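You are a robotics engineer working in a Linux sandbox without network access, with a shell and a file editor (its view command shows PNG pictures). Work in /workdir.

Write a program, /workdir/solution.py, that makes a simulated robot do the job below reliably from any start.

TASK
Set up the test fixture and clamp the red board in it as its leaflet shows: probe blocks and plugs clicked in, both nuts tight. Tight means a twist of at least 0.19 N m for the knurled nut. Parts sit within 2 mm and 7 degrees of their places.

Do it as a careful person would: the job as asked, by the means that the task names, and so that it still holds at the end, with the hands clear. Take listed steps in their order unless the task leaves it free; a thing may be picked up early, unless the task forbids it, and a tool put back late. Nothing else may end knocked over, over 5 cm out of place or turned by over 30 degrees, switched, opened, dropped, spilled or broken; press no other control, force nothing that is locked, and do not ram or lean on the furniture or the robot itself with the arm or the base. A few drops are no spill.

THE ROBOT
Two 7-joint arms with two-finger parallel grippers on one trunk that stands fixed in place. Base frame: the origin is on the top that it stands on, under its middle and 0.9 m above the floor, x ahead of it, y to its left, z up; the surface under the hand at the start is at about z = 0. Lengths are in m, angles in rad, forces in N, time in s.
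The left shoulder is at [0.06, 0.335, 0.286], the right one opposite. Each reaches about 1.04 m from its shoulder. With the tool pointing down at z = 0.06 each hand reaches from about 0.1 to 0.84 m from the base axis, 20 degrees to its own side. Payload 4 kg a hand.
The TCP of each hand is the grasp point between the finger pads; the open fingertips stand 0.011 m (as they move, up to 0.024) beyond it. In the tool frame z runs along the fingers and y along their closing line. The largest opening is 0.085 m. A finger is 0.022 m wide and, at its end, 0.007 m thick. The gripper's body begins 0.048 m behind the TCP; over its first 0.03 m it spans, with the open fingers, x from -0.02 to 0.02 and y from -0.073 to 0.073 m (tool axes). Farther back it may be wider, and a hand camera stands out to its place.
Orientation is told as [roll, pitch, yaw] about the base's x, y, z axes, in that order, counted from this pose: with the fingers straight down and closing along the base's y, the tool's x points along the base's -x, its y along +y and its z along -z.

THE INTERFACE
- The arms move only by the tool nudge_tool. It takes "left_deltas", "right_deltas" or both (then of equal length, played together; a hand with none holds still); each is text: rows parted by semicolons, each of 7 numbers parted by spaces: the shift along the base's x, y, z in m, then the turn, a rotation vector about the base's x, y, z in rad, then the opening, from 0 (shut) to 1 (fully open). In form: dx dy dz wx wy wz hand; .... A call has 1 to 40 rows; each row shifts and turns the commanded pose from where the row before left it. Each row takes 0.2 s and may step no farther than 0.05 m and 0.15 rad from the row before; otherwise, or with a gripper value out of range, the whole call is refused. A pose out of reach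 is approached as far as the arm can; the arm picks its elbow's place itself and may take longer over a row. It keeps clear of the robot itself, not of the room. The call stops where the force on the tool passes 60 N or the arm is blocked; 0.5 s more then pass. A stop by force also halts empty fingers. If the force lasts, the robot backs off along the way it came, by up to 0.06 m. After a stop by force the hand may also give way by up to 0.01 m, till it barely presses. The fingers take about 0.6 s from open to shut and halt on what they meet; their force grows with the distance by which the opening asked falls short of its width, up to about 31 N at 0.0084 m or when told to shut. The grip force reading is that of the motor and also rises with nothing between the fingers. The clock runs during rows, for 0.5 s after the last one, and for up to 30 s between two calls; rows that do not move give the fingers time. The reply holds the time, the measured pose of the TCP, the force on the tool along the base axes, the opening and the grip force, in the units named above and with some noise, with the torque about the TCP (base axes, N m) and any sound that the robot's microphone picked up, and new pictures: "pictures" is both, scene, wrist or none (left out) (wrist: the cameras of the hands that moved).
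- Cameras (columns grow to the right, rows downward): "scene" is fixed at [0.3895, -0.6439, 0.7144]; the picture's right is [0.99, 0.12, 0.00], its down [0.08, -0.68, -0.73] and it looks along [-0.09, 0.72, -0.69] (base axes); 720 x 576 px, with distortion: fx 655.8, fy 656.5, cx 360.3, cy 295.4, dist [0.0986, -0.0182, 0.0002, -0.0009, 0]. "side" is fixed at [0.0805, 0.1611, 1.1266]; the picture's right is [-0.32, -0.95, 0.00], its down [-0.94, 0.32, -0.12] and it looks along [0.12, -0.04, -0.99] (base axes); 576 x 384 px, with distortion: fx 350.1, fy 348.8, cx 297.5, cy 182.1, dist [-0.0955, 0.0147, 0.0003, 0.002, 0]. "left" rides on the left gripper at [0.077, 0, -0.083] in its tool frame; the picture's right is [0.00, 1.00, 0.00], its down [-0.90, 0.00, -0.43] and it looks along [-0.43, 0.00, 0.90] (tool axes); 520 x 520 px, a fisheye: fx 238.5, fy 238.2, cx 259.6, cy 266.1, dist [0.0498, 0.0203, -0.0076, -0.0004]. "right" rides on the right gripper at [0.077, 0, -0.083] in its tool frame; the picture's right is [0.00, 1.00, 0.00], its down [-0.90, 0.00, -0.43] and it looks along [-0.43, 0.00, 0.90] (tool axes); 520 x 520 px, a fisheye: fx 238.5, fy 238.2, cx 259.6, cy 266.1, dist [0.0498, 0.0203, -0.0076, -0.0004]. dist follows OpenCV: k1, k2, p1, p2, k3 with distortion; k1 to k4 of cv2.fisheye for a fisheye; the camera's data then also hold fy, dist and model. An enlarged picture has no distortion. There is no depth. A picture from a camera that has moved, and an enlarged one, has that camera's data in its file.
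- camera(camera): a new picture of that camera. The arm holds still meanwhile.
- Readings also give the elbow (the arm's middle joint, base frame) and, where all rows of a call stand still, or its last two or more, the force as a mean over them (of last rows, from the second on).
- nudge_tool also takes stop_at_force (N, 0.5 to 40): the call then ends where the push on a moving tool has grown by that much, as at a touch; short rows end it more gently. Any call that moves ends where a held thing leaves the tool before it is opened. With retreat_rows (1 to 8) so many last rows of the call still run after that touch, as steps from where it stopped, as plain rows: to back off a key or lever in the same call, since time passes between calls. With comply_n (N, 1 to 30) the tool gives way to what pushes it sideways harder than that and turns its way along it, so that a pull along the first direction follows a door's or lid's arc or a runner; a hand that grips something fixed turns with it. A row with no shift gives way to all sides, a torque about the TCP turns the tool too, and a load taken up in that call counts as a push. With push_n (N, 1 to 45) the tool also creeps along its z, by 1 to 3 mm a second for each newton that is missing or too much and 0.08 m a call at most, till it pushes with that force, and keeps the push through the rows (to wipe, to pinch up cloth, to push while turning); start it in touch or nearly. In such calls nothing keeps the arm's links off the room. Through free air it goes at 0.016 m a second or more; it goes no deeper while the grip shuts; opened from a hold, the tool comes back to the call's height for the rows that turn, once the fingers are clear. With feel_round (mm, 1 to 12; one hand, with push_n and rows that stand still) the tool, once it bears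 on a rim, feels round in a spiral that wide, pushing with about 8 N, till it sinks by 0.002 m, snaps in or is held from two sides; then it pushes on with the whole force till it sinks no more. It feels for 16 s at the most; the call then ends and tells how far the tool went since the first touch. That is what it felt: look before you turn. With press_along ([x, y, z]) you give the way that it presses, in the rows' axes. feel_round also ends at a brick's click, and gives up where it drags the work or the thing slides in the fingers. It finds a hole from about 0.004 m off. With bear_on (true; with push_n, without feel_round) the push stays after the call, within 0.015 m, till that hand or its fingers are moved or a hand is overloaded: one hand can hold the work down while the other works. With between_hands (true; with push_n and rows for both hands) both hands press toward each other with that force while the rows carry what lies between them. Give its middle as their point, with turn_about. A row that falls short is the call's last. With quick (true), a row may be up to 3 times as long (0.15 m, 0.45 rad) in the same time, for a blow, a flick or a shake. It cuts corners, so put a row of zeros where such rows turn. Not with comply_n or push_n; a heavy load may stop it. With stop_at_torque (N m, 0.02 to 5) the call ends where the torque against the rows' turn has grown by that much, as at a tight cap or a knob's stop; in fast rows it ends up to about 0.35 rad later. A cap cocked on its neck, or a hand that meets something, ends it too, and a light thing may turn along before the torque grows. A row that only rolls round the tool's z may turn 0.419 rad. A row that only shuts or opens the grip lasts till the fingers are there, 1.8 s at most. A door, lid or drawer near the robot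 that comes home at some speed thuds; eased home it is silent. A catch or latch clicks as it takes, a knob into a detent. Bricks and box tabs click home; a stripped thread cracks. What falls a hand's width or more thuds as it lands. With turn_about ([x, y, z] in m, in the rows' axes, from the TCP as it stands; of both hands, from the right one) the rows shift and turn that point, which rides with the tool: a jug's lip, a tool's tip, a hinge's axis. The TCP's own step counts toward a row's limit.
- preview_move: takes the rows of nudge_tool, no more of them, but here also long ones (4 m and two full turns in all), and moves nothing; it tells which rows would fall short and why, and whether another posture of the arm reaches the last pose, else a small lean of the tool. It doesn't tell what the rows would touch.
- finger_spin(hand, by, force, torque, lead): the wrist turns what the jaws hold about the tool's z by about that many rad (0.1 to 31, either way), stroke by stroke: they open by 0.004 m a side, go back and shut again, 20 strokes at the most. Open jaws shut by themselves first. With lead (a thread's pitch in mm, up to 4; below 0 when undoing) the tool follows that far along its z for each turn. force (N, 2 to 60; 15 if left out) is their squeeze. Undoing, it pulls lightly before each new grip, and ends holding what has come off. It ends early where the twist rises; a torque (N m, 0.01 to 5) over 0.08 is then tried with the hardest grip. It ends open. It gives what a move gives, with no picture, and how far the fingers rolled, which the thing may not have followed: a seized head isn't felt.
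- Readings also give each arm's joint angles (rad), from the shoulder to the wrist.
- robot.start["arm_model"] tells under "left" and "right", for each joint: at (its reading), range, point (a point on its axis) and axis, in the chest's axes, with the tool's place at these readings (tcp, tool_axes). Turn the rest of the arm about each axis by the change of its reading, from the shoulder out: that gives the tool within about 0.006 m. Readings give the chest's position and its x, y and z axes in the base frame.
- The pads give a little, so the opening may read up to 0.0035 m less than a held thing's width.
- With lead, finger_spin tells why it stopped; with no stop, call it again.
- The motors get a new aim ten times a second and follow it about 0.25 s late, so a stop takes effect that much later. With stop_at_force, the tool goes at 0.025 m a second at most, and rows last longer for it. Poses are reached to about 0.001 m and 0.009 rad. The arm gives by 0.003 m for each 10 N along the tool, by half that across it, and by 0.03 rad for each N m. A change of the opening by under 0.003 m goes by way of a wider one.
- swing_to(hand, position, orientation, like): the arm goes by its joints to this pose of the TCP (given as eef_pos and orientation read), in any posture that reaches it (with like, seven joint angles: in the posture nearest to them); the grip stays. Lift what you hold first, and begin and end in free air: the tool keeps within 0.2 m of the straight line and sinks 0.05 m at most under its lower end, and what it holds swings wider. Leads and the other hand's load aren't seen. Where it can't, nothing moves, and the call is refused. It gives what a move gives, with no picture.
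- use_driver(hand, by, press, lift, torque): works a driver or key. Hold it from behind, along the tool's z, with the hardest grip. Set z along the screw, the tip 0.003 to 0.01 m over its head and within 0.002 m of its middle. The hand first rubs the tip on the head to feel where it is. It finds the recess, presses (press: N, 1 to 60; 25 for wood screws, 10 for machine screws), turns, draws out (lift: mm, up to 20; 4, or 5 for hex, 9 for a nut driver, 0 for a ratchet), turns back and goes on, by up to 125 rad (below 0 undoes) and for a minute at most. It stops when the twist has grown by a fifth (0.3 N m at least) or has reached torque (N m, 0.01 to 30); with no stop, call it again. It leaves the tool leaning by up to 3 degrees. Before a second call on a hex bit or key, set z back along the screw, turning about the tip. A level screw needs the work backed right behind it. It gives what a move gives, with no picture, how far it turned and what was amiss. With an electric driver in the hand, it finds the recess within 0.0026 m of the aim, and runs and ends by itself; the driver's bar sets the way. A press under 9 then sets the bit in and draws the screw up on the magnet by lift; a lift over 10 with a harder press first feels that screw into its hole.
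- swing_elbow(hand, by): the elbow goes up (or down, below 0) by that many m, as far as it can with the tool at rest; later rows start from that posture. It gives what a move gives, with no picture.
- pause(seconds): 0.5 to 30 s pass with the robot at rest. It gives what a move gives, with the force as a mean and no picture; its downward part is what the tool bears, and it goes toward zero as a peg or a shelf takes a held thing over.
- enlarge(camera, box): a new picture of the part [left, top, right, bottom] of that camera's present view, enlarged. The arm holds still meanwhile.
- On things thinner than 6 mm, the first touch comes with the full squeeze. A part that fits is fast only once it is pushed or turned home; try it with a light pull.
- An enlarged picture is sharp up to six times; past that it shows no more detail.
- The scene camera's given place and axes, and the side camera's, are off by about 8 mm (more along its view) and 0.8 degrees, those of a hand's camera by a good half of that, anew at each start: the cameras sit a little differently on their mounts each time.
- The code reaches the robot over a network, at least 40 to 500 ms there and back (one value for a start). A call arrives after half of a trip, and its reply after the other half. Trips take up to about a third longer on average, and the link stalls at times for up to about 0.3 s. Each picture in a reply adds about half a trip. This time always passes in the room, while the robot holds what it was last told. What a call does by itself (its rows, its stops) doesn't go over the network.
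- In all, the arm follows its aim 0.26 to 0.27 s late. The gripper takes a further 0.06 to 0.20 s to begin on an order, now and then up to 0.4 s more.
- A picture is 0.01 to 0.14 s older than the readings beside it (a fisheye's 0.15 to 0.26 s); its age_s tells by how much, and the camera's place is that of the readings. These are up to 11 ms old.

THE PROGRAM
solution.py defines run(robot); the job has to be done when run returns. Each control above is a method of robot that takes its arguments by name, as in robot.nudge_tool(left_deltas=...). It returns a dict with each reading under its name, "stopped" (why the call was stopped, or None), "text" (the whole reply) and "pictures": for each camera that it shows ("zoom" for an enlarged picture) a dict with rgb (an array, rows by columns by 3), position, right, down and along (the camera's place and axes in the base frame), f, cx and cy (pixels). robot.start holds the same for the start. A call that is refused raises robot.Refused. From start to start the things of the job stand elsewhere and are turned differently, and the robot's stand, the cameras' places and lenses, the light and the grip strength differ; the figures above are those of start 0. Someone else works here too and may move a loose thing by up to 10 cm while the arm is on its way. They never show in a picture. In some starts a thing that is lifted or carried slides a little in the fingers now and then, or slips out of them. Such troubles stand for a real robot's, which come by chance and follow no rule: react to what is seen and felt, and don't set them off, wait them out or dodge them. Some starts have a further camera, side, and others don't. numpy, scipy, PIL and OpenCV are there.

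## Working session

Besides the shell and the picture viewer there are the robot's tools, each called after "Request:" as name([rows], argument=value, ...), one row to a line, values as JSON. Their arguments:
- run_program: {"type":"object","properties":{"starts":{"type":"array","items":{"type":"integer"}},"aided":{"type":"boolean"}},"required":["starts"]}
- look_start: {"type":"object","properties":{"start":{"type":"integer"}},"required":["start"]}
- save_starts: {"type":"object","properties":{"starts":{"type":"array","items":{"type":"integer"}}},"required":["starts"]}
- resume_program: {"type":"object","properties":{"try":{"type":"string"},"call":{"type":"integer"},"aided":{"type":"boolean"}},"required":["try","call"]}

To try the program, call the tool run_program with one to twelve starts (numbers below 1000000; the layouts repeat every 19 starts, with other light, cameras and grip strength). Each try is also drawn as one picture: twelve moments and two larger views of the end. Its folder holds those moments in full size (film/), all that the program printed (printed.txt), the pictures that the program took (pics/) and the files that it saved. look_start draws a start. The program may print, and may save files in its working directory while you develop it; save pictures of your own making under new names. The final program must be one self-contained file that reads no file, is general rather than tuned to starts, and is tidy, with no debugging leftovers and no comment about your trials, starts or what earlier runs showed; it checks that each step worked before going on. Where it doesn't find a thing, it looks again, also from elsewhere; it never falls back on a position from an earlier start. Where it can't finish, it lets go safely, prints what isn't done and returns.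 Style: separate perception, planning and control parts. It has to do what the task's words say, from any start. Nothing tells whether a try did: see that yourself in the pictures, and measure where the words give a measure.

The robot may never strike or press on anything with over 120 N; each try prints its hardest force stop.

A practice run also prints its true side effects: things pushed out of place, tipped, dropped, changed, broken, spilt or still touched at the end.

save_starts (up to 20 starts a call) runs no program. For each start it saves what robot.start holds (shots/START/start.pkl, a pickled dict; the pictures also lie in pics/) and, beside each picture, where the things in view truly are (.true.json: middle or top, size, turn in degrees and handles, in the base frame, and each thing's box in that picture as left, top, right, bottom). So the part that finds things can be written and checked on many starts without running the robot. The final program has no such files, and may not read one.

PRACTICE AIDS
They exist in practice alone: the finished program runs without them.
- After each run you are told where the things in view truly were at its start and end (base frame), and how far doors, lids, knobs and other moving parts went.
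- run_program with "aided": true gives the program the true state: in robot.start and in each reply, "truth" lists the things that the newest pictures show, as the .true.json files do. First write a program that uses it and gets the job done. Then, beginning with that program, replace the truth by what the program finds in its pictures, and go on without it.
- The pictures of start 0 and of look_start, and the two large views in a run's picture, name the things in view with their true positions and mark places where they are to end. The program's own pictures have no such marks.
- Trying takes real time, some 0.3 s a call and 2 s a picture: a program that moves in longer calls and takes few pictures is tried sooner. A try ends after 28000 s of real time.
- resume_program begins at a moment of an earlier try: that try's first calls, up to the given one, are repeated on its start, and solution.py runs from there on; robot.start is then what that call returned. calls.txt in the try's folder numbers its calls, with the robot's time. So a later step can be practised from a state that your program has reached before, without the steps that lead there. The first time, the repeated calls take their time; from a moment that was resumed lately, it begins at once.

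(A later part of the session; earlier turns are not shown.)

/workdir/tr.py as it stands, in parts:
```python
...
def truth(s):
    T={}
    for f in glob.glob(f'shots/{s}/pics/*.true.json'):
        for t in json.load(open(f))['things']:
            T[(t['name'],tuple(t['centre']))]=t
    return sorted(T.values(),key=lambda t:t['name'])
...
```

View /workdir/pics/b.png

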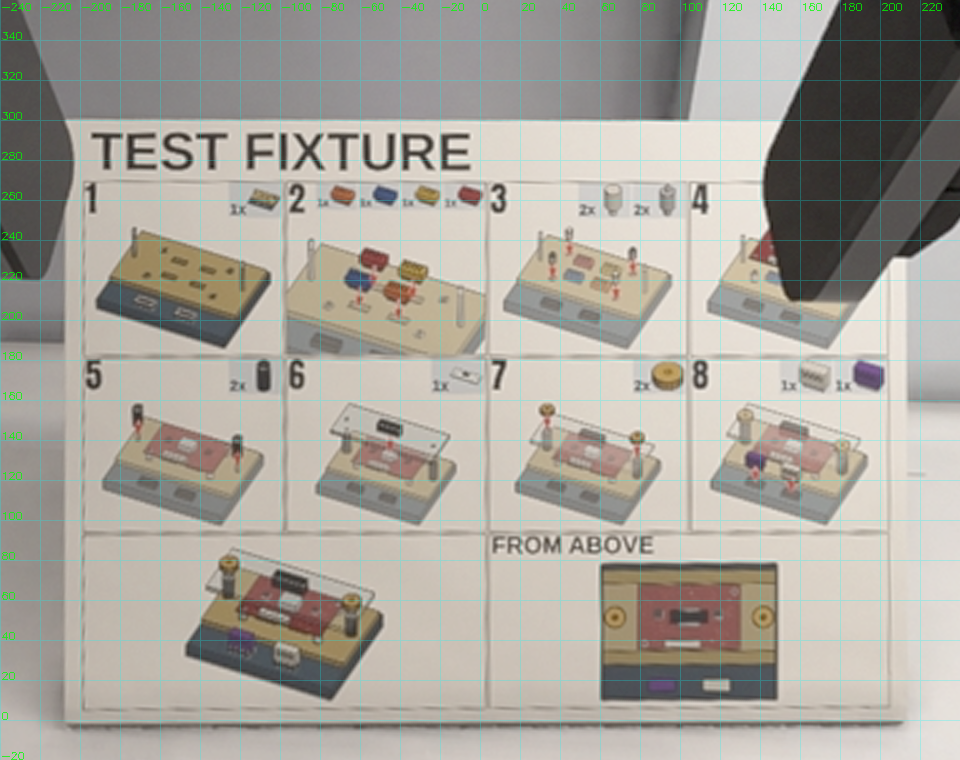

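```bash
cd /workdir; ls; ls src dev runs
```

```text
dev
pics
runs
shots
solution.py
src
start0
tr.py
dev:
__pycache__
all0.pkl
cal0.py
cal1.py
dims.py
log4.pkl
log5.pkl
raw5.pkl
sheet.py
t1.py
xlib.py

runs:
002_start0
003_start0
003_start1
003_start10
003_start19
003_start2
003_start3
004_start0
005_start0
006_start0

src:
a_base.py
c_view.py
```

```bash
cd /workdir; cat src/a_base.py; cat src/c_view.py
```

```text
"""Set up the bed-of-nails test fixture and clamp the red board in it.

The file has these parts: geometry, the things of the job, perception, planning, control and the job itself.
Lengths are in metres and poses are 4 x 4 matrices in the robot's base frame, unless a comment says otherwise.
"""
import itertools
from dataclasses import dataclass, field

import cv2
import numpy as np
from scipy.optimize import least_squares
from scipy.spatial.transform import Rotation

# ======================================================================================================================
# Geometry
# ======================================================================================================================

MM = 0.001
X, Y, Z = np.eye(3)


def unit(v):
    return v / (np.linalg.norm(v, axis=-1, keepdims=True) + 1e-12)


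def turn(vector):
    """The rotation matrix of a rotation vector."""
    return cv2.Rodrigues(np.asarray(vector, float))[0]


def turn_vector(rotation):
    return Rotation.from_matrix(rotation).as_rotvec()


def turn_onto(a, b):
    """The smallest rotation that takes the unit vector a to the unit vector b."""
    axis = np.cross(a, b)
    if np.linalg.norm(axis) < 1e-9:
        axis = np.cross(a, X if abs(a[0]) < 0.9 else Y)
    return turn(unit(axis) * np.arccos(np.clip(a @ b, -1, 1)))


def frame(position=(0, 0, 0), rotation=np.eye(3)):
    pose = np.eye(4)
    pose[:3, :3], pose[:3, 3] = rotation, position
    return pose


def inverse(pose):
    return frame(-pose[:3, :3].T @ pose[:3, 3], pose[:3, :3].T)


def apply(pose, points):
    return np.asarray(points) @ pose[:3, :3].T + pose[:3, 3]


def shifted(pose, step):
    return frame(pose[:3, 3] + step, pose[:3, :3])


def heading(vector):
    return np.arctan2(vector[..., 1], vector[..., 0])


def tilt(pose):
    """The angle between a pose's z axis and the vertical."""
    return np.arccos(np.clip(pose[2, 2], -1, 1))


def gap(a, b):
    """The distance and the angle between two poses."""
    return np.linalg.norm(a[:3, 3] - b[:3, 3]), np.linalg.norm(turn_vector(a[:3, :3] @ b[:3, :3].T))


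class Shape:
    """A rigid body of upright boxes and cylinders with flat marks on it, given in millimetres.

    boxes, panes: (x, y, foot, top, length, width); panes are see-through.  rounds: (x, y, foot, top, radius).
    circles: (x, y, z, radius).  oblongs: (x, y, z, length, width).  pitch: the spacing of points on its edges.
    """

    def __init__(self, boxes=(), rounds=(), panes=(), circles=(), oblongs=(), pitch=1.5):
        self.boxes, self.panes = (np.reshape(b, (-1, 6)) * MM for b in (boxes, panes))
        self.rounds = np.reshape(rounds, (-1, 5)) * MM
        self.pitch = pitch * MM
        pieces, hull = [], []
        for x, y, foot, top, length, width in [*self.boxes, *self.panes]:
            low, high = self._corners(x, y, foot, length, width), self._corners(x, y, top, length, width)
            pieces += self._loop(low) + self._loop(high) + [self._line(a, b) for a, b in zip(low, high)]
            hull += [low, high]
        for x, y, foot, top, radius in self.rounds:
            rims = [self._circle(x, y, z, radius) for z in (foot, top)]
            pieces += rims
            hull += [points for points, _ in rims]
        pieces += [self._circle(*c) for c in np.reshape(circles, (-1, 4)) * MM]
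        for oblong in np.reshape(oblongs, (-1, 5)) * MM:
            pieces += self._loop(self._corners(*oblong))
        self.points, self.tangents = (np.vstack(a) for a in zip(*pieces))
        self.hull = np.vstack(hull)
        self.middle = (self.hull.min(0) + self.hull.max(0)) / 2
        self.reach = np.linalg.norm(self.hull - self.middle, axis=1).max()

    @staticmethod
    def _corners(x, y, z, length, width):
        return np.array([[x + a * length / 2, y + b * width / 2, z] for a, b in ((-1, -1), (1, -1), (1, 1), (-1, 1))])

    def _line(self, a, b):
        n = int(np.clip(round(np.linalg.norm(b - a) / self.pitch), 1, 24))
        return a + np.outer((np.arange(n) + 0.5) / n, b - a), np.tile(unit(b - a), (n, 1))

    def _loop(self, corners):
        return [self._line(a, b) for a, b in zip(corners, np.roll(corners, -1, 0))]

    def _circle(self, x, y, z, radius):
        angles = np.linspace(0, 2 * np.pi, max(12, round(2 * np.pi * radius / self.pitch)), endpoint=False)
        out = np.c_[np.cos(angles), np.sin(angles), 0 * angles]
        return [x, y, z] + radius * out, np.cross(Z, out)

    def edges(self, eye):
        """Points and tangents of the edges and outlines that are in view from the eye (all in the shape's frame)."""
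        pieces = [(self.points, self.tangents)]
        for x, y, foot, top, radius in self.rounds:
            to_eye = eye - [x, y, 0]
            spread = np.arccos(min(1, radius / (np.hypot(*to_eye[:2]) + 1e-9)))
            for angle in heading(to_eye) + np.array([-spread, spread]):
                side = np.array([x + radius * np.cos(angle), y + radius * np.sin(angle), 0])
                pieces.append(self._line(side + foot * Z, side + top * Z))
        points, tangents = (np.vstack(a) for a in zip(*pieces))
        keep = ~self.hides(points, eye) & (np.abs((tangents * unit(eye - points)).sum(1)) < 0.93)
        return points[keep], tangents[keep]

    def hides(self, points, eye, margin=-0.1 * MM):
        """Which points have the shape, grown by the margin, between themselves and the eye."""
        way = eye - points + 1e-12
        hidden = np.zeros(len(points), bool)
        for x, y, foot, top, length, width in self.boxes:
            low = (np.array([x - length / 2, y - width / 2, foot]) - margin - points) / way
            high = (np.array([x + length / 2, y + width / 2, top]) + margin - points) / way
            hidden |= np.minimum(low, high).max(1).clip(0) < np.maximum(low, high).min(1).clip(None, 1)
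        for x, y, foot, top, radius in self.rounds:
            low, high = (foot - margin - points[:, 2]) / way[:, 2], (top + margin - points[:, 2]) / way[:, 2]
            first, last = np.minimum(low, high).clip(0), np.maximum(low, high).clip(None, 1)
            off, flat = points[:, :2] - [x, y], way[:, :2]
            nearest = np.clip(-(off * flat).sum(1) / (flat * flat).sum(1), first, last)
            hidden |= (first < last) & (np.linalg.norm(off + nearest[:, None] * flat, axis=1) < radius + margin)
        return hidden

    def distance(self, points):
        """The signed distance of points (in the shape's frame) from its surface."""
        x, y, z = np.moveaxis(points, -1, 0)
        excesses = [(abs(x - b[0]) - b[4] / 2, abs(y - b[1]) - b[5] / 2, np.maximum(b[2] - z, z - b[3]))
                    for b in [*self.boxes, *self.panes]]
        excesses += [(np.hypot(x - r[0], y - r[1]) - r[4], np.maximum(r[2] - z, z - r[3])) for r in self.rounds]
        nearest = np.full(x.shape, np.inf)
        for excess in map(np.array, excesses):
            nearest = np.minimum(nearest, np.sqrt((excess.clip(0) ** 2).sum(0)) + excess.max(0).clip(None, 0))
        return nearest

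    def resting(self, rotation, x, y, level=0.0):
        """The pose with this rotation in which the middle is over (x, y) and the lowest point is at the level."""
        middle = rotation @ self.middle
        return frame([x - middle[0], y - middle[1], level - (self.hull @ rotation[2]).min()], rotation)


# ======================================================================================================================
# Perception: pictures, and fitting shapes to their edges
# ======================================================================================================================

class View:
    """A picture with its camera.  cover lists the (shape, pose) pairs that may stand in front of things."""

    def __init__(self, picture, mount=np.eye(4), cover=()):
        left, _, right = np.linalg.svd(np.array([picture[k] for k in ("right", "down", "along")]).T)
        self.given = frame(picture["position"], left @ right)
        self.pose = self.given @ mount
        self.focal = np.array([picture["f"], picture.get("fy", picture["f"])])
        self.centre = np.array([picture["cx"], picture["cy"]])
        self.fisheye = np.array(picture["dist"], float) if picture.get("model") == "fisheye" else None
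        self.rgb = picture["rgb"]
        self.cover = list(cover)
        self._tensors = {}

    @property
    def eye(self):
        return self.pose[:3, 3]

    def project(self, points):
        local = (points - self.eye) @ self.pose[:3, :3]
        if self.fisheye is None:
            return local[..., :2] / np.maximum(local[..., 2:], 1e-3) * self.focal + self.centre
        off = np.linalg.norm(local[..., :2], axis=-1, keepdims=True) + 1e-12
        angle = np.arctan2(off, local[..., 2:])
        bent = angle * np.polyval([*self.fisheye[::-1], 1], np.minimum(angle, 1.5) ** 2)
        return local[..., :2] / off * bent * self.focal + self.centre

    def rays(self, pixels):
        flat = (np.asarray(pixels, float) - self.centre) / self.focal
        if self.fisheye is None:
            return unit(np.concatenate([flat, np.ones_like(flat[..., :1])], -1)) @ self.pose[:3, :3].T
        angles = np.linspace(0, 1.5, 300)
        angle = np.interp(np.linalg.norm(flat, axis=-1, keepdims=True),
                          angles * np.polyval([*self.fisheye[::-1], 1], angles ** 2), angles)
        return np.concatenate([unit(flat) * np.sin(angle), np.cos(angle)], -1) @ self.pose[:3, :3].T

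    def on_level(self, pixels, level):
        rays = self.rays(pixels)
        return self.eye + rays * ((level - self.eye[2]) / np.minimum(rays[..., 2:], -1e-3))

    def pixel_size(self, point):
        return np.linalg.norm(point - self.eye) / self.focal[0]

    def shows(self, points, border=3):
        """Which points are inside the picture and not covered."""
        pixels = self.project(points)
        shown = ((pixels > border) & (pixels < np.array(self.rgb.shape[1::-1]) - 1 - border)).all(-1)
        if self.fisheye is not None:
            shown &= np.linalg.norm(pixels - self.centre, axis=-1) < 0.55 * len(self.rgb)
        for shape, pose in self.cover:
            back = inverse(pose)
            shown[shown] = ~shape.hides(apply(back, points[shown]), apply(back, self.eye), margin=0.5 * MM)
        return shown

    def sample(self, image, pixels):
        flat = pixels.reshape(-1, pixels.shape[-2], 2).astype(np.float32)
        values = cv2.remap(image, flat, None, cv2.INTER_LINEAR, borderMode=cv2.BORDER_REPLICATE)
        return values.reshape(*pixels.shape[:-1], *image.shape[2:])

    def tensor(self, blur):
        """Products of the colour gradients (xx, xy, yy) at this blur, and the contrast that counts as an edge."""
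        if blur not in self._tensors:
            image = cv2.GaussianBlur(np.log(self.rgb.astype(np.float32) + 25), (0, 0), blur)
            gx, gy = (cv2.Sobel(image, -1, *order, scale=blur / 8) for order in ((1, 0), (0, 1)))
            products = np.dstack([(gx * gx).mean(2), (gx * gy).mean(2), (gy * gy).mean(2)])
            noise = np.sqrt(np.percentile(products[::4, ::4, 0] + products[::4, ::4, 2], 40))
            self._tensors[blur] = products, max(0.008, 2.5 * noise)
        return self._tensors[blur]

    def contrast(self, pixels, normals, blur):
        """The contrast across the normals at the pixels, in units of what counts as an edge."""
        products, threshold = self.tensor(blur)
        xx, xy, yy = np.moveaxis(self.sample(products, pixels), -1, 0)
        u, v = normals[..., 0], normals[..., 1]
        across = np.maximum(xx * u * u + 2 * xy * u * v + yy * v * v, 0)
        return np.maximum(np.sqrt(across) - np.sqrt(np.maximum(xx + yy - across, 0)), 0) / threshold


class Outline:
    """The points of a shape's edges that a view shows, with the picture's edges that lie beside them."""

    def __init__(self, view, shape, pose):
        points, tangents = shape.edges(apply(inverse(pose), view.eye))
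        shown = view.shows(apply(pose, points))
        self.view, self.points, self.share = view, points[shown], shown.mean()
        self.pixels = view.project(apply(pose, self.points))
        along = unit(view.project(apply(pose, self.points + 1e-4 * tangents[shown])) - self.pixels)
        self.normals = along[:, ::-1] * [1, -1]

    def probe(self, reach):
        """Finds the picture's edges within reach (in pixels) of each point: their offsets and their weights."""
        blur = 1.0 if reach < 14 else 2.0
        steps = np.arange(-np.ceil(reach / blur) - 1, np.ceil(reach / blur) + 2) * blur
        profile = self.view.contrast(self.pixels[:, None] + steps[:, None] * self.normals[:, None],
                                     self.normals[:, None], blur)
        before, here, after = profile[:, :-2], profile[:, 1:-1], profile[:, 2:]
        self.offsets = steps[1:-1] + blur * np.clip(0.5 * (after - before) / np.maximum(2 * here - before - after, 1e-6), -1, 1)
        self.weights = np.where((here > before) & (here >= after), here ** 2 / (1 + here ** 2), 0)
        self.strengths = self.weights * (1 + 0.3 * np.log1p(here))

    def moved(self, pose):
        return ((self.view.project(apply(pose, self.points)) - self.pixels) * self.normals).sum(1)

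    def pull(self, pose, spread):
        """For each point, how far the picture's edges pull it along its normal, and how firmly."""
        misses = self.offsets - self.moved(pose)[:, None]
        shares = self.strengths * np.exp(-0.5 * (misses / spread) ** 2)
        total = shares.sum(1)
        return (shares * misses).sum(1) / (total + 1e-9), total / (total + 0.2)

    def support(self, spread):
        return (self.weights * np.exp(-0.5 * (self.offsets / spread) ** 2)).max(1)


@dataclass
class Fit:
    """A fitted pose, the share of the shape's edges that the pictures bear out, and how many points were in view."""
    pose: np.ndarray
    score: float = 0.0
    count: int = 0


def outlines(views, shape, pose):
    return [o for o in (Outline(view, shape, pose) for view in views) if len(o.points) >= 8]


def nudged(shape, pose, step):
    """The pose shifted by step[:3] and turned about the shape's middle by step[3:]."""
    middle, rotation = apply(pose, shape.middle), turn(step[3:])
    return frame(middle + step[:3] + rotation @ (pose[:3, 3] - middle), rotation @ pose[:3, :3])


def rate(views, shape, pose):
    supports = [np.zeros(0)]
    for outline in outlines(views, shape, pose):
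        spread = max(0.9, 0.3 * MM / outline.view.pixel_size(apply(pose, shape.middle)))
        outline.probe(min(13.0, 3 * spread))
        supports.append(outline.support(spread))
    supports = np.concatenate(supports)
    return Fit(pose, supports.sum() / (len(supports) + 5), len(supports))


def refine(views, shape, pose, freedom, reach=2 * MM, axes=np.eye(3)):
    """Fits the shape to the edges in the views, starting within reach of the pose.

    freedom gives the likely size of its shifts along, and of its turns about, the three axes.
    """
    basis = np.kron(np.eye(2), axes) * freedom
    step, start = np.zeros(6), pose
    for size in (reach / 2, reach / 5, 0.15 * MM):
        found = outlines(views, shape, pose)
        spreads, slopes = [], []
        for outline in found:
            spreads.append(max(0.8, size / outline.view.pixel_size(apply(pose, shape.middle))))
            outline.probe(3 * spreads[-1])
            slopes.append(np.array([outline.moved(nudged(shape, start, basis @ (step + 0.01 * e))) / 0.01
                                    for e in np.eye(6)]).T)
        for _ in range(5):
            normal, right = np.eye(6), -step
            for outline, spread, slope in zip(found, spreads, slopes):
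                pull, firmness = outline.pull(pose, spread)
                weighted = slope.T * firmness * min(1, 40 / len(pull)) / spread ** 2
                normal, right = normal + weighted @ slope, right + weighted @ pull
            step = step + np.linalg.solve(normal, right)
            pose = nudged(shape, start, basis @ step)
    return rate(views, shape, pose)


def slide(views, shape, pose, steps, grain):
    """Scores the pose shifted by each of the steps, which are about grain apart."""
    total, count = np.zeros(len(steps)), 5
    for outline in outlines(views, shape, pose):
        middle = apply(pose, shape.middle)
        every = max(1, len(outline.points) // 70)
        blur = min((1.0, 2.0, 4.0), key=lambda b: abs(b - 0.5 * grain / outline.view.pixel_size(middle)))
        moves = outline.view.project(middle + steps) - outline.view.project(middle)
        contrast = outline.view.contrast(outline.pixels[::every] + moves[:, None], outline.normals[::every], blur)
        total += (contrast ** 2 / (2 + contrast ** 2)).sum(1)
        count += contrast.shape[1]
    return total / count


def grid(reach, grain, first=X, second=Y):
    line = np.arange(-round(reach / grain), round(reach / grain) + 1) * grain
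    return np.array([a * first + b * second for a in line for b in line if np.hypot(a, b) <= reach + grain / 2])
```

```bash
cd /workdir; cat dev/xlib.py; cat dev/dims.py; cat tr.py; cat dev/sheet.py
```

```text
"""exploration helpers (development only)"""
import numpy as np, cv2, json, pickle
from scipy.spatial.transform import Rotation as Rot
R0=np.diag([-1.,1.,-1.])
def rot_of(rpy): return Rot.from_euler('xyz',rpy).as_matrix()@R0
def rpy_of(R): return Rot.from_matrix(R@R0.T).as_euler('xyz')
def tool(yaw=0,pitch=0,roll=0): return rot_of([roll,pitch,yaw])
class Cam:
    def __init__(s,d):
        s.p=np.array(d['position'],float); R=np.array([d['right'],d['down'],d['along']],float).T
        U,_,V=np.linalg.svd(R); s.R=U@V
        s.f=d['f']; s.fy=d.get('fy',d['f']); s.c=np.array([d['cx'],d['cy']]); s.model=d.get('model'); s.dist=np.array(d.get('dist',[0]*5),float); s.rgb=d.get('rgb')
        s.K=np.array([[s.f,0,s.c[0]],[0,s.fy,s.c[1]],[0,0,1]])
    def project(s,P):
        Q=(np.asarray(P,float)-s.p)@s.R
        x,y,z=Q[...,0],Q[...,1],Q[...,2]
        if s.model=='fisheye':
            r=np.hypot(x,y)+1e-12; t=np.arctan2(r,z); k=s.dist; td=t*(1+k[0]*t**2+k[1]*t**4+k[2]*t**6+k[3]*t**8)
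            u,v=x/r*td,y/r*td
        else:
            u,v=x/z,y/z
            if s.model=='radial':
                k1,k2,p1,p2,k3=s.dist; r2=u*u+v*v; g=1+k1*r2+k2*r2**2+k3*r2**3
                u,v=u*g+2*p1*u*v+p2*(r2+2*u*u),v*g+p1*(r2+2*v*v)+2*p2*u*v
        return np.stack([u*s.f+s.c[0],v*s.fy+s.c[1]],-1)
    def ray(s,uv):
        uv=np.asarray(uv,float).reshape(-1,1,2)
        if s.model=='fisheye': n=cv2.fisheye.undistortPoints(uv,s.K,s.dist).reshape(-1,2)
        elif s.model=='radial': n=cv2.undistortPoints(uv,s.K,s.dist).reshape(-1,2)
        else: n=(uv.reshape(-1,2)-s.c)/[s.f,s.fy]
        d=np.c_[n,np.ones(len(n))]@s.R.T
        return d/np.linalg.norm(d,axis=1,keepdims=True)
    def on_z(s,uv,z):
        d=s.ray(uv); return s.p+d*((z-s.p[2])/d[:,2])[:,None]
def load(base):
    d=json.load(open(base+'.json')); d['rgb']=cv2.imread(base+'.png')[...,::-1].copy(); return Cam(d)
def tri(cams,uvs):
    A=np.zeros((3,3)); b=np.zeros(3)
    for c,uv in zip(cams,uvs):
        d=c.ray(uv)[0]; M=np.eye(3)-np.outer(d,d); A+=M; b+=M@c.p
    return np.linalg.solve(A,b)
class X:
    def __init__(s,robot):
        s.r=robot; s.last=robot.start; s.g={'left':1.,'right':1.}; s.fish={h:robot.start['pictures'].get(h) for h in s.g} if 'pictures' in robot.start else {}
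        s.truth=robot.start.get('truth')
    def up(s,r):
        if 'left_eef_pos' in r: s.last=r
        if r.get('stopped'): print('STOPPED',r['stopped'])
        return r
    def pose(s,h): return np.array(s.last[h+'_eef_pos']),rot_of(s.last[h+'_orientation'])
    def move(s,h,p=None,R=None,g=None,step=0.045,settle=1,**kw):
        p0,Rr=s.pose(h); p=p0 if p is None else np.array(p,float); R=Rr if R is None else R
        if g is not None: s.g[h]=g
        d=p-p0; w=Rot.from_matrix(R@Rr.T).as_rotvec()
        n=int(max(1,np.ceil(np.linalg.norm(d)/step),np.ceil(np.linalg.norm(w)/0.14)))
        rows=[[*(d/n),*(w/n),s.g[h]]]*n+[[0]*6+[s.g[h]]]*settle
        return s.rows(h,rows,**kw)
    def rows(s,h,rows,**kw):
        return s.up(s.r.nudge_tool(**{h+'_deltas':';'.join(' '.join(f'{v:.5f}' for v in r) for r in rows)},**kw))
    def fishcam(s,h):
        p,R=s.pose(h); d=dict(s.fish[h]); M=np.array([[0,1,0],[-.9021,0,-.4316],[-.4316,0,.9021]])
        d['position']=p+R@[0.077,0,-0.083]; d['right'],d['down'],d['along']=M@R.T; return Cam(d)
    def zoom(s,h,P,half):
        c=s.fishcam(h); uv=c.project(P); box=[int(round(v)) for v in [uv[0]-half,uv[1]-half,uv[0]+half,uv[1]+half]]
        box=[min(max(v,0),520) for v in box]
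        r=s.r.enlarge(camera=h,box=box); return Cam(r['pictures']['zoom'])
    def campose(s,eye,target,yaw=0):
        """tool pose that puts the camera at eye, looking at target; yaw = heading of the picture's down"""
        a=np.array(target,float)-eye; a/=np.linalg.norm(a); rt=np.array([-np.sin(yaw),np.cos(yaw),0]); rt-=a*(a@rt); rt/=np.linalg.norm(rt); dn=np.cross(a,rt)
        M=np.array([[0,1,0],[-.9021,0,-.4316],[-.4316,0,.9021]]); R=np.array([rt,dn,a]).T@M
        U,_,V=np.linalg.svd(R); R=U@V
        return np.array(eye)-R@[0.077,0,-0.083],R
def warp(c,o,ex,ey,xr,yr,res,grid=None):
    xs=np.arange(xr[0],xr[1],res); ys=np.arange(yr[1],yr[0],-res)
    Q=np.array(o)+xs[None,:,None]*np.array(ex)*1e-3+ys[:,None,None]*np.array(ey)*1e-3
    uv=c.project(Q).astype(np.float32); im=cv2.remap(c.rgb,uv[...,0],uv[...,1],cv2.INTER_CUBIC)
    im=np.clip((im/255.)**0.7*270,0,255).astype(np.uint8)
    if grid:
        ov=im.copy()
        for v in np.arange(np.ceil(xr[0]/grid)*grid,xr[1],grid):
            u=int(round((v-xr[0])/res)); cv2.line(ov,(u,0),(u,im.shape[0]),(0,255,255),1); cv2.putText(im,f'{v:g}',(u+1,10),0,0.35,(0,255,0),1)
        for v in np.arange(np.ceil(yr[0]/grid)*grid,yr[1],grid):
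            u=int(round((yr[1]-v)/res)); cv2.line(ov,(0,u),(im.shape[1],u),(0,255,255),1); cv2.putText(im,f'{v:g}',(1,u-1),0,0.35,(0,255,0),1)
        im=(im*0.75+ov*0.25).astype(np.uint8)
    return im
import sys,pickle; sys.path.insert(0,'/workdir/dev')
exec(open('/workdir/src/a_base.py').read()+open('/workdir/src/c_view.py').read())
from sheet import sheet
def V(c): return View(dict(position=c.p,right=c.R[:,0],down=c.R[:,1],along=c.R[:,2],f=c.f,cx=c.c[0],cy=c.c[1],rgb=c.rgb))
def draw(v,shape,pose,im=None):
    im=np.clip((v.rgb/255.)**0.7*270,0,255).astype(np.uint8) if im is None else im
    o=Outline(v,shape,pose)
    for u in o.pixels: cv2.circle(im,(int(u[0]*16),int(u[1]*16)),14,(0,255,0),-1,cv2.LINE_AA,4)
    return im
def fitdims(views,make,d,pose,free,keys,sizes=(1,0.6,0.4,0.25,0.2,0.15),dof=(0,1,5)):
    """coordinate ascent on the support of the dims"""
    d=dict(d)
    for size in sizes:
        pose=refine(views,make(d),pose,free,reach=size*2*MM).pose
        for k in keys:
            vals=d[k]+np.linspace(-2,2,9)*size*0.6; sc=[]
            for v in vals:
                e=dict(d); e[k]=v; s=[]
                for o in outlines(views,make(e),pose):
                    sp=max(0.7,size*0.5*MM/o.view.pixel_size(pose[:3,3])); o.probe(min(13,3*sp)); s.append((o.strengths*np.exp(-.5*(o.offsets/sp)**2)).max(1))
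                sc.append(np.concatenate(s).mean())
            d[k]=round(vals[np.argmax(sc)],2)
    return d,refine(views,make(d),pose,free)
import json,glob,pickle,numpy as np
def truth(s):
    T={}
    for f in glob.glob(f'shots/{s}/pics/*.true.json'):
        for t in json.load(open(f))['things']:
            T[(t['name'],tuple(t['centre']))]=t
    return sorted(T.values(),key=lambda t:t['name'])
if __name__=='__main__':
  for s in range(19):
    d=pickle.load(open(f'shots/{s}/start.pkl','rb'))
    print('==',s,'L',d['left_eef_pos'],'R',d['right_eef_pos'],'sh',np.round(np.array(d['arm_model']['left']['point'][0])+d['chest position'],3),np.round(np.array(d['arm_model']['right']['point'][0])+d['chest position'],3))
    print('; '.join(f"{t['name'].split()[-1]} {int(t['centre'][0]*1000)},{int(t['centre'][1]*1000)},{int(t['centre'][2]*1000)}"+(f" y{int(t['yaw'])}" if t['name'].split()[-1] in('fixture','board','plate') else '')+(f" TILT{t['tilt']}" if t['tilt'] else '') for t in truth(s)))
import cv2,numpy as np
def sheet(ims,out,cols=4,size=460,names=None):
    L=[]
    for i,im in enumerate(ims):
        im=np.ascontiguousarray(im[...,::-1]); s=size/max(im.shape[:2]); im=cv2.resize(im,None,fx=s,fy=s,interpolation=cv2.INTER_AREA if s<1 else cv2.INTER_CUBIC)
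        t=np.zeros((size,size,3),np.uint8); t[:im.shape[0],:im.shape[1]]=im[:size,:size]
        if names: cv2.putText(t,str(names[i]),(4,16),0,0.5,(0,255,0),1)
        L.append(t)
    while len(L)%cols: L.append(L[0]*0)
    cv2.imwrite(out,np.vstack([np.hstack(L[i:i+cols]) for i in range(0,len(L),cols)]))
```

View /workdir/start0/pics/000_scene.png

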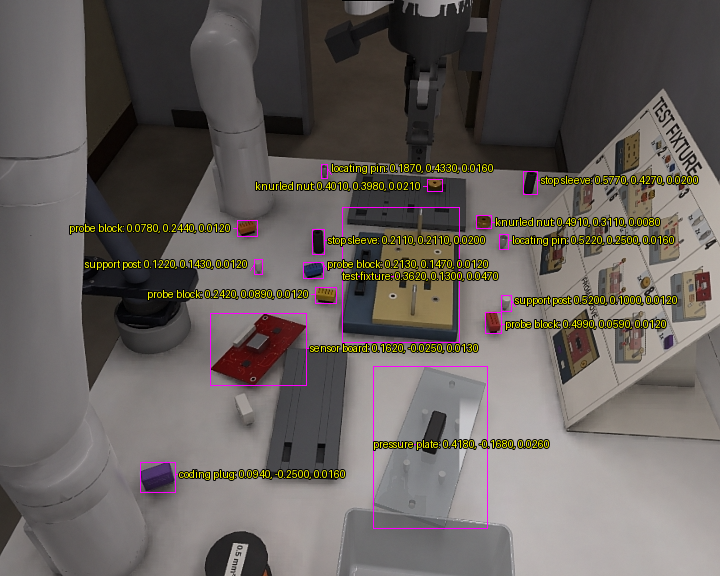

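```bash
cd /workdir; python3 tr.py; python3 - <<'E'
from tr import *
for t in truth(0): print({k:v for k,v in t.items() if k!='box'})
E
```

```text
== 0 L [0.4171, 0.529, 0.2819] R [0.3754, -0.0238, 0.3577] sh [0.06  0.33  0.158] [ 0.06  -0.33   0.158]
plug 94,-250,16; nut 491,311,8; nut 401,398,21; pin 187,433,16; pin 522,250,16; plate 418,-168,26 y-104; block 499,59,12; block 242,89,12; block 213,147,12; block 78,244,12; board 162,-25,13 y-114 TILT9; sleeve 211,211,20; sleeve 577,427,20; post 520,100,12; post 122,143,12; fixture 362,130,47 y-90
== 1 L [0.4205, 0.5454, 0.3394] R [0.3722, 0.0558, 0.3421] sh [0.06  0.33  0.158] [ 0.06  -0.33   0.158]
plug 125,109,16; nut 351,354,8; nut 230,347,8; pin 144,298,16; pin 442,230,16; plate 511,-49,26 y-179; block 407,554,12; block 520,410,12; block 130,371,12; block 498,480,12; board 265,-8,20 y-90; sleeve 175,254,20; sleeve 462,190,20; post 136,488,12; post 194,528,12; fixture 309,199,47 y-95
== 2 L [0.4028, 0.5533, 0.3288] R [0.4527, 0.0811, 0.2781] sh [0.06  0.33  0.158] [ 0.06  -0.33   0.158]
plug 159,-45,16; nut 449,462,8; nut 169,167,8; pin 504,161,16; pin 379,486,16; plate 587,-190,26 y-177; block 505,245,12; block 115,178,12; block 515,302,12; block 158,262,12; board 148,34,7 y173; sleeve 178,349,20; sleeve 519,355,20; post 118,378,12; post 118,228,12; fixture 362,130,47 y-90
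== 3 L [0.4526, 0.4938, 0.302] R [0.3762, 0.0044, 0.357] sh [0.06  0.33  0.158] [ 0.06  -0.33   0.158]
plug 92,-107,16; nut 230,477,8; nut 376,500,21; pin 474,247,16; pin 498,470,16; plate 504,-103,26 y-176; block 512,540,12; block 364,360,12; block 347,561,12; block 494,301,12; board 260,9,20 y108; sleeve 463,568,20; sleeve 148,262,20; post 141,508,12; post 478,354,12; fixture 321,224,47 y15
== 4 L [0.491, 0.5062, 0.2827] R [0.3751, 0.028, 0.3464] sh [0.06  0.33  0.158] [ 0.06  -0.33   0.158]
plug 168,-156,16; nut 447,365,21; nut 188,102,8; pin 552,444,16; pin 568,331,16; plate 476,-120,26 y81; block 187,437,12; block 523,343,12; block 201,281,12; block 92,186,12; board 160,-15,7 y-97; sleeve 281,453,20; sleeve 355,-34,20; post 230,191,12; post 482,80,12; fixture 362,130,47 y-90
== 5 L [0.4409, 0.5936, 0.2644] R [0.4514, 0.0892, 0.3066] sh [0.06  0.33  0.158] [ 0.06  -0.33   0.158]
plug 70,133,16; nut 286,569,8; nut 247,221,8; pin 241,267,16; pin 237,347,16; plate 455,-35,26 y-58; block 504,322,12; block 175,358,12; block 174,123,12; block 546,520,12; board 281,2,20 y-95; sleeve 194,301,20; sleeve 502,222,20; post 533,180,12; post 192,588,12; fixture 362,230,47 y-90
== 6 L [0.3847, 0.3839, 0.3044] R [0.3762, 0.0098, 0.2516] sh [0.06  0.33  0.158] [ 0.06  -0.33   0.158]
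plug 95,-124,16; nut 221,132,8; nut 378,459,21; pin 566,395,16; pin 473,415,6 TILT90; plate 436,-145,26 y56; block 483,197,12; block 450,278,12; block 142,117,12; block 504,152,12; board 166,-7,14 y-48 TILT6; sleeve 191,359,20; sleeve 144,247,20; post 169,468,12; post 377,289,12; fixture 362,130,47 y-90
== 7 L [0.4565, 0.4722, 0.277] R [0.3756, -0.0204, 0.3164] sh [0.06  0.33  0.157] [ 0.06  -0.33   0.157]
plug 405,-104,16; nut 146,371,8; nut 122,276,8; pin 431,125,16; pin -2,195,16; plate 430,-251,26 y4; block 450,389,12; block 430,204,12; block 396,414,12; block 170,285,12; board 134,153,7 y99; sleeve 455,337,20; sleeve 95,-73,20; post 462,247,12; post 432,-58,12; fixture 312,80,47 y-90
== 8 L [0.4576, 0.4948, 0.2796] R [0.3735, 0.0461, 0.3484] sh [0.06  0.33  0.157] [ 0.06  -0.33   0.157]
plug 482,-19,16; nut 499,176,8; nut 415,336,20 TILT21; pin 530,250,16; pin 538,434,16; plate 411,-184,26 y-111; block 520,315,12; block 100,396,12; block 484,256,12; block 76,194,12; board 183,168,7 y-27; sleeve 315,465,20; sleeve 507,103,20; post 130,354,12; post 354,405,16 TILT9; fixture 362,130,47 y-90
== 9 L [0.4315, 0.4659, 0.2839] R [0.3763, -0.0012, 0.3333] sh [0.06  0.33  0.158] [ 0.06  -0.33   0.158]
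plug 268,-275,16; nut 174,141,8; nut 234,269,8; pin 176,197,16; pin 260,473,16; plate 426,-165,26 y-97; block 157,336,12; block 184,410,12; block 485,41,12; block 495,372,12; board 229,-68,16 y15 TILT7; sleeve 232,123,20; sleeve 483,208,20; post 133,244,12; post 406,254,6 TILT90; fixture 362,130,47 y-90
== 10 L [0.0647, 0.8012, 0.2987] R [0.3741, 0.0409, 0.3427] sh [0.06  0.33  0.157] [ 0.06  -0.33   0.157]
plug 149,306,16; nut 403,602,8; nut 195,757,8; pin 100,571,16; pin 50,685,16; plate 324,193,26 y-85; block 77,745,12; block 443,698,12; block 168,428,12; block -4,614,12; board 160,192,20 y79; sleeve 466,647,20; sleeve 13,564,20; post 115,531,12; post 390,771,12; fixture 328,454,47 y-90
== 11 L [0.4519, 0.4465, 0.3207] R [0.3761, -0.0105, 0.2629] sh [0.06  0.33  0.158] [ 0.06  -0.33   0.158]
plug 98,-156,16; nut 442,119,8; nut 129,164,8; pin 187,104,16; pin 172,201,16; plate 478,-211,26 y-28; block 521,374,12; block 464,271,12; block 136,286,12; block 187,146,12; board 215,-158,20 y-90; sleeve 446,186,20; sleeve 286,226,20; post 94,91,12; post 213,218,12; fixture 312,80,47 y-90
== 12 L [0.4481, 0.6249, 0.2492] R [0.3747, 0.0341, 0.3198] sh [0.06  0.33  0.158] [ 0.06  -0.33   0.158]
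plug 219,8,16; nut 266,332,21; nut 387,426,21; pin 539,138,16; pin 183,301,16; plate 441,-141,26 y102; block 170,256,12; block 499,280,12; block 229,97,12; block 187,166,12; board 211,-98,20 y104; sleeve 219,238,20; sleeve 493,119,20; post 543,197,12; post 537,234,12; fixture 362,130,47 y-90
== 13 L [0.4267, 0.4594, 0.3163] R [0.3738, 0.0419, 0.2573] sh [0.06  0.33  0.158] [ 0.06  -0.33   0.158]
plug 121,-169,16; nut 172,517,8; nut 208,415,8; pin 479,306,16; pin 128,241,16; plate 449,-39,26 y-90; block 497,500,12; block 516,544,12; block 227,212,12; block 267,561,12; board 146,101,7 y12; sleeve 513,374,20; sleeve 210,258,20; post 146,326,12; post 250,301,12; fixture 362,230,47 y-90
== 14 L [0.3815, 0.5046, 0.321] R [0.3762, 0.0098, 0.2865] sh [0.06  0.33  0.158] [ 0.06  -0.33   0.158]
plug 213,8,16; nut 216,482,8; nut 490,537,8; pin 248,85,16; pin 149,391,16; plate 488,-67,26 y97; block 527,477,12; block 191,401,12; block 227,257,12; block 156,247,12; board 356,24,20 y-96; sleeve 187,327,20; sleeve 338,571,20; post 117,469,12; post 528,401,12; fixture 362,230,47 y-90
== 15 L [0.4693, 0.557, 0.2489] R [0.3743, 0.0392, 0.2765] sh [0.06  0.33  0.158] [ 0.06  -0.33   0.158]
plug 69,-69,16; nut 175,381,8; nut 263,417,21; pin 190,266,16; pin 515,333,16; plate 433,-114,26 y103; block 120,232,12; block 212,183,12; block 214,110,12; block 350,457,12; board 184,19,7 y-14; sleeve 491,89,20; sleeve 472,465,20; post 483,210,12; post 139,140,12; fixture 362,130,47 y-90
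== 16 L [0.4273, 0.6193, 0.2625] R [0.3711, 0.0614, 0.2549] sh [0.06  0.33  0.157] [ 0.06  -0.33   0.157]
plug 466,94,16; nut 202,428,8; nut 359,396,21; pin 451,263,16; pin 540,511,16; plate 497,-77,26 y-15; block 428,307,12; block 133,445,12; block 445,142,12; block 585,511,12; board 150,-128,20 y89; sleeve 219,367,20; sleeve 371,580,20; post 297,335,12; post 401,345,12; fixture 290,192,47 y92
== 17 L [0.4019, 0.4811, 0.343] R [0.3755, 0.0265, 0.301] sh [0.06  0.33  0.158] [ 0.06  -0.33   0.158]
plug 227,169,16; nut 459,568,8; nut 297,579,8; pin 160,452,16; pin 486,332,16; plate 481,-38,26 y-160; block 218,434,12; block 214,263,12; block 123,568,12; block 502,286,12; board 206,-81,19 y-88 TILT17; sleeve 135,328,20; sleeve 200,367,20; post 251,273,12; post 482,70,12; fixture 362,230,47 y-90
== 18 L [0.0646, 0.8015, 0.2649] R [0.3761, 0.009, 0.3457] sh [0.06  0.33  0.158] [ 0.06  -0.33   0.158]
plug 231,17,16; nut 304,682,21; nut 275,783,8; pin 352,782,16; pin 221,767,16; plate 323,111,26 y-84; block 47,706,12; block 375,437,12; block 89,682,12; block 118,613,12; board 68,477,7 y173; sleeve 99,749,20; sleeve 37,645,20; post 154,772,12; post 252,261,12; fixture 262,430,47 y-90
{'name': 'coding plug', 'centre': [0.094, -0.25, 0.016], 'size': [0.034, 0.015, 0.031], 'yaw': 29.0, 'tilt': 0, 'foot_top_z': [0.0, 0.031]}
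{'name': 'knurled nut', 'centre': [0.491, 0.311, 0.008], 'size': [0.026, 0.026, 0.015], 'yaw': 101.0, 'tilt': 0, 'foot_top_z': [0.0, 0.015]}
{'name': 'knurled nut', 'centre': [0.401, 0.398, 0.021], 'size': [0.026, 0.026, 0.015], 'yaw': -65.0, 'tilt': 0, 'foot_top_z': [0.013, 0.028]}
{'name': 'locating pin', 'centre': [0.187, 0.433, 0.016], 'size': [0.012, 0.012, 0.031], 'yaw': 60.0, 'tilt': 0, 'foot_top_z': [0.0, 0.031]}
{'name': 'locating pin', 'centre': [0.522, 0.25, 0.016], 'size': [0.012, 0.012, 0.031], 'yaw': 171.0, 'tilt': 0, 'foot_top_z': [0.0, 0.031]}
{'name': 'pressure plate', 'centre': [0.418, -0.168, 0.026], 'size': [0.214, 0.084, 0.052], 'yaw': -104.0, 'tilt': 0, 'foot_top_z': [0.0, 0.052]}
{'name': 'probe block', 'centre': [0.499, 0.059, 0.012], 'size': [0.03, 0.016, 0.023], 'yaw': -79.0, 'tilt': 0, 'foot_top_z': [0.0, 0.023]}
{'name': 'probe block', 'centre': [0.242, 0.089, 0.012], 'size': [0.03, 0.016, 0.023], 'yaw': -4.0, 'tilt': 0, 'foot_top_z': [0.0, 0.023]}
{'name': 'probe block', 'centre': [0.213, 0.147, 0.012], 'size': [0.03, 0.016, 0.023], 'yaw': -152.0, 'tilt': 0, 'foot_top_z': [0.0, 0.023]}
{'name': 'probe block', 'centre': [0.078, 0.244, 0.012], 'size': [0.03, 0.016, 0.023], 'yaw': 33.0, 'tilt': 0, 'foot_top_z': [0.0, 0.023]}
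{'name': 'sensor board', 'centre': [0.162, -0.025, 0.013], 'size': [0.128, 0.08, 0.014], 'yaw': -114.0, 'tilt': 9, 'foot_top_z': [0.0, 0.027]}
{'name': 'stop sleeve', 'centre': [0.211, 0.211, 0.02], 'size': [0.018, 0.018, 0.04], 'yaw': 11.0, 'tilt': 0, 'foot_top_z': [0.0, 0.04]}
{'name': 'stop sleeve', 'centre': [0.577, 0.427, 0.02], 'size': [0.018, 0.018, 0.04], 'yaw': -85.0, 'tilt': 0, 'foot_top_z': [0.0, 0.04]}
{'name': 'support post', 'centre': [0.52, 0.1, 0.012], 'size': [0.012, 0.012, 0.025], 'yaw': -79.0, 'tilt': 0, 'foot_top_z': [0.0, 0.025]}
{'name': 'support post', 'centre': [0.122, 0.143, 0.012], 'size': [0.012, 0.012, 0.025], 'yaw': 179.0, 'tilt': 0, 'foot_top_z': [0.0, 0.025]}
{'name': 'test fixture', 'centre': [0.362, 0.13, 0.047], 'size': [0.22, 0.17, 0.095], 'yaw': -90.0, 'tilt': 0, 'foot_top_z': [0.0, 0.095]}
```

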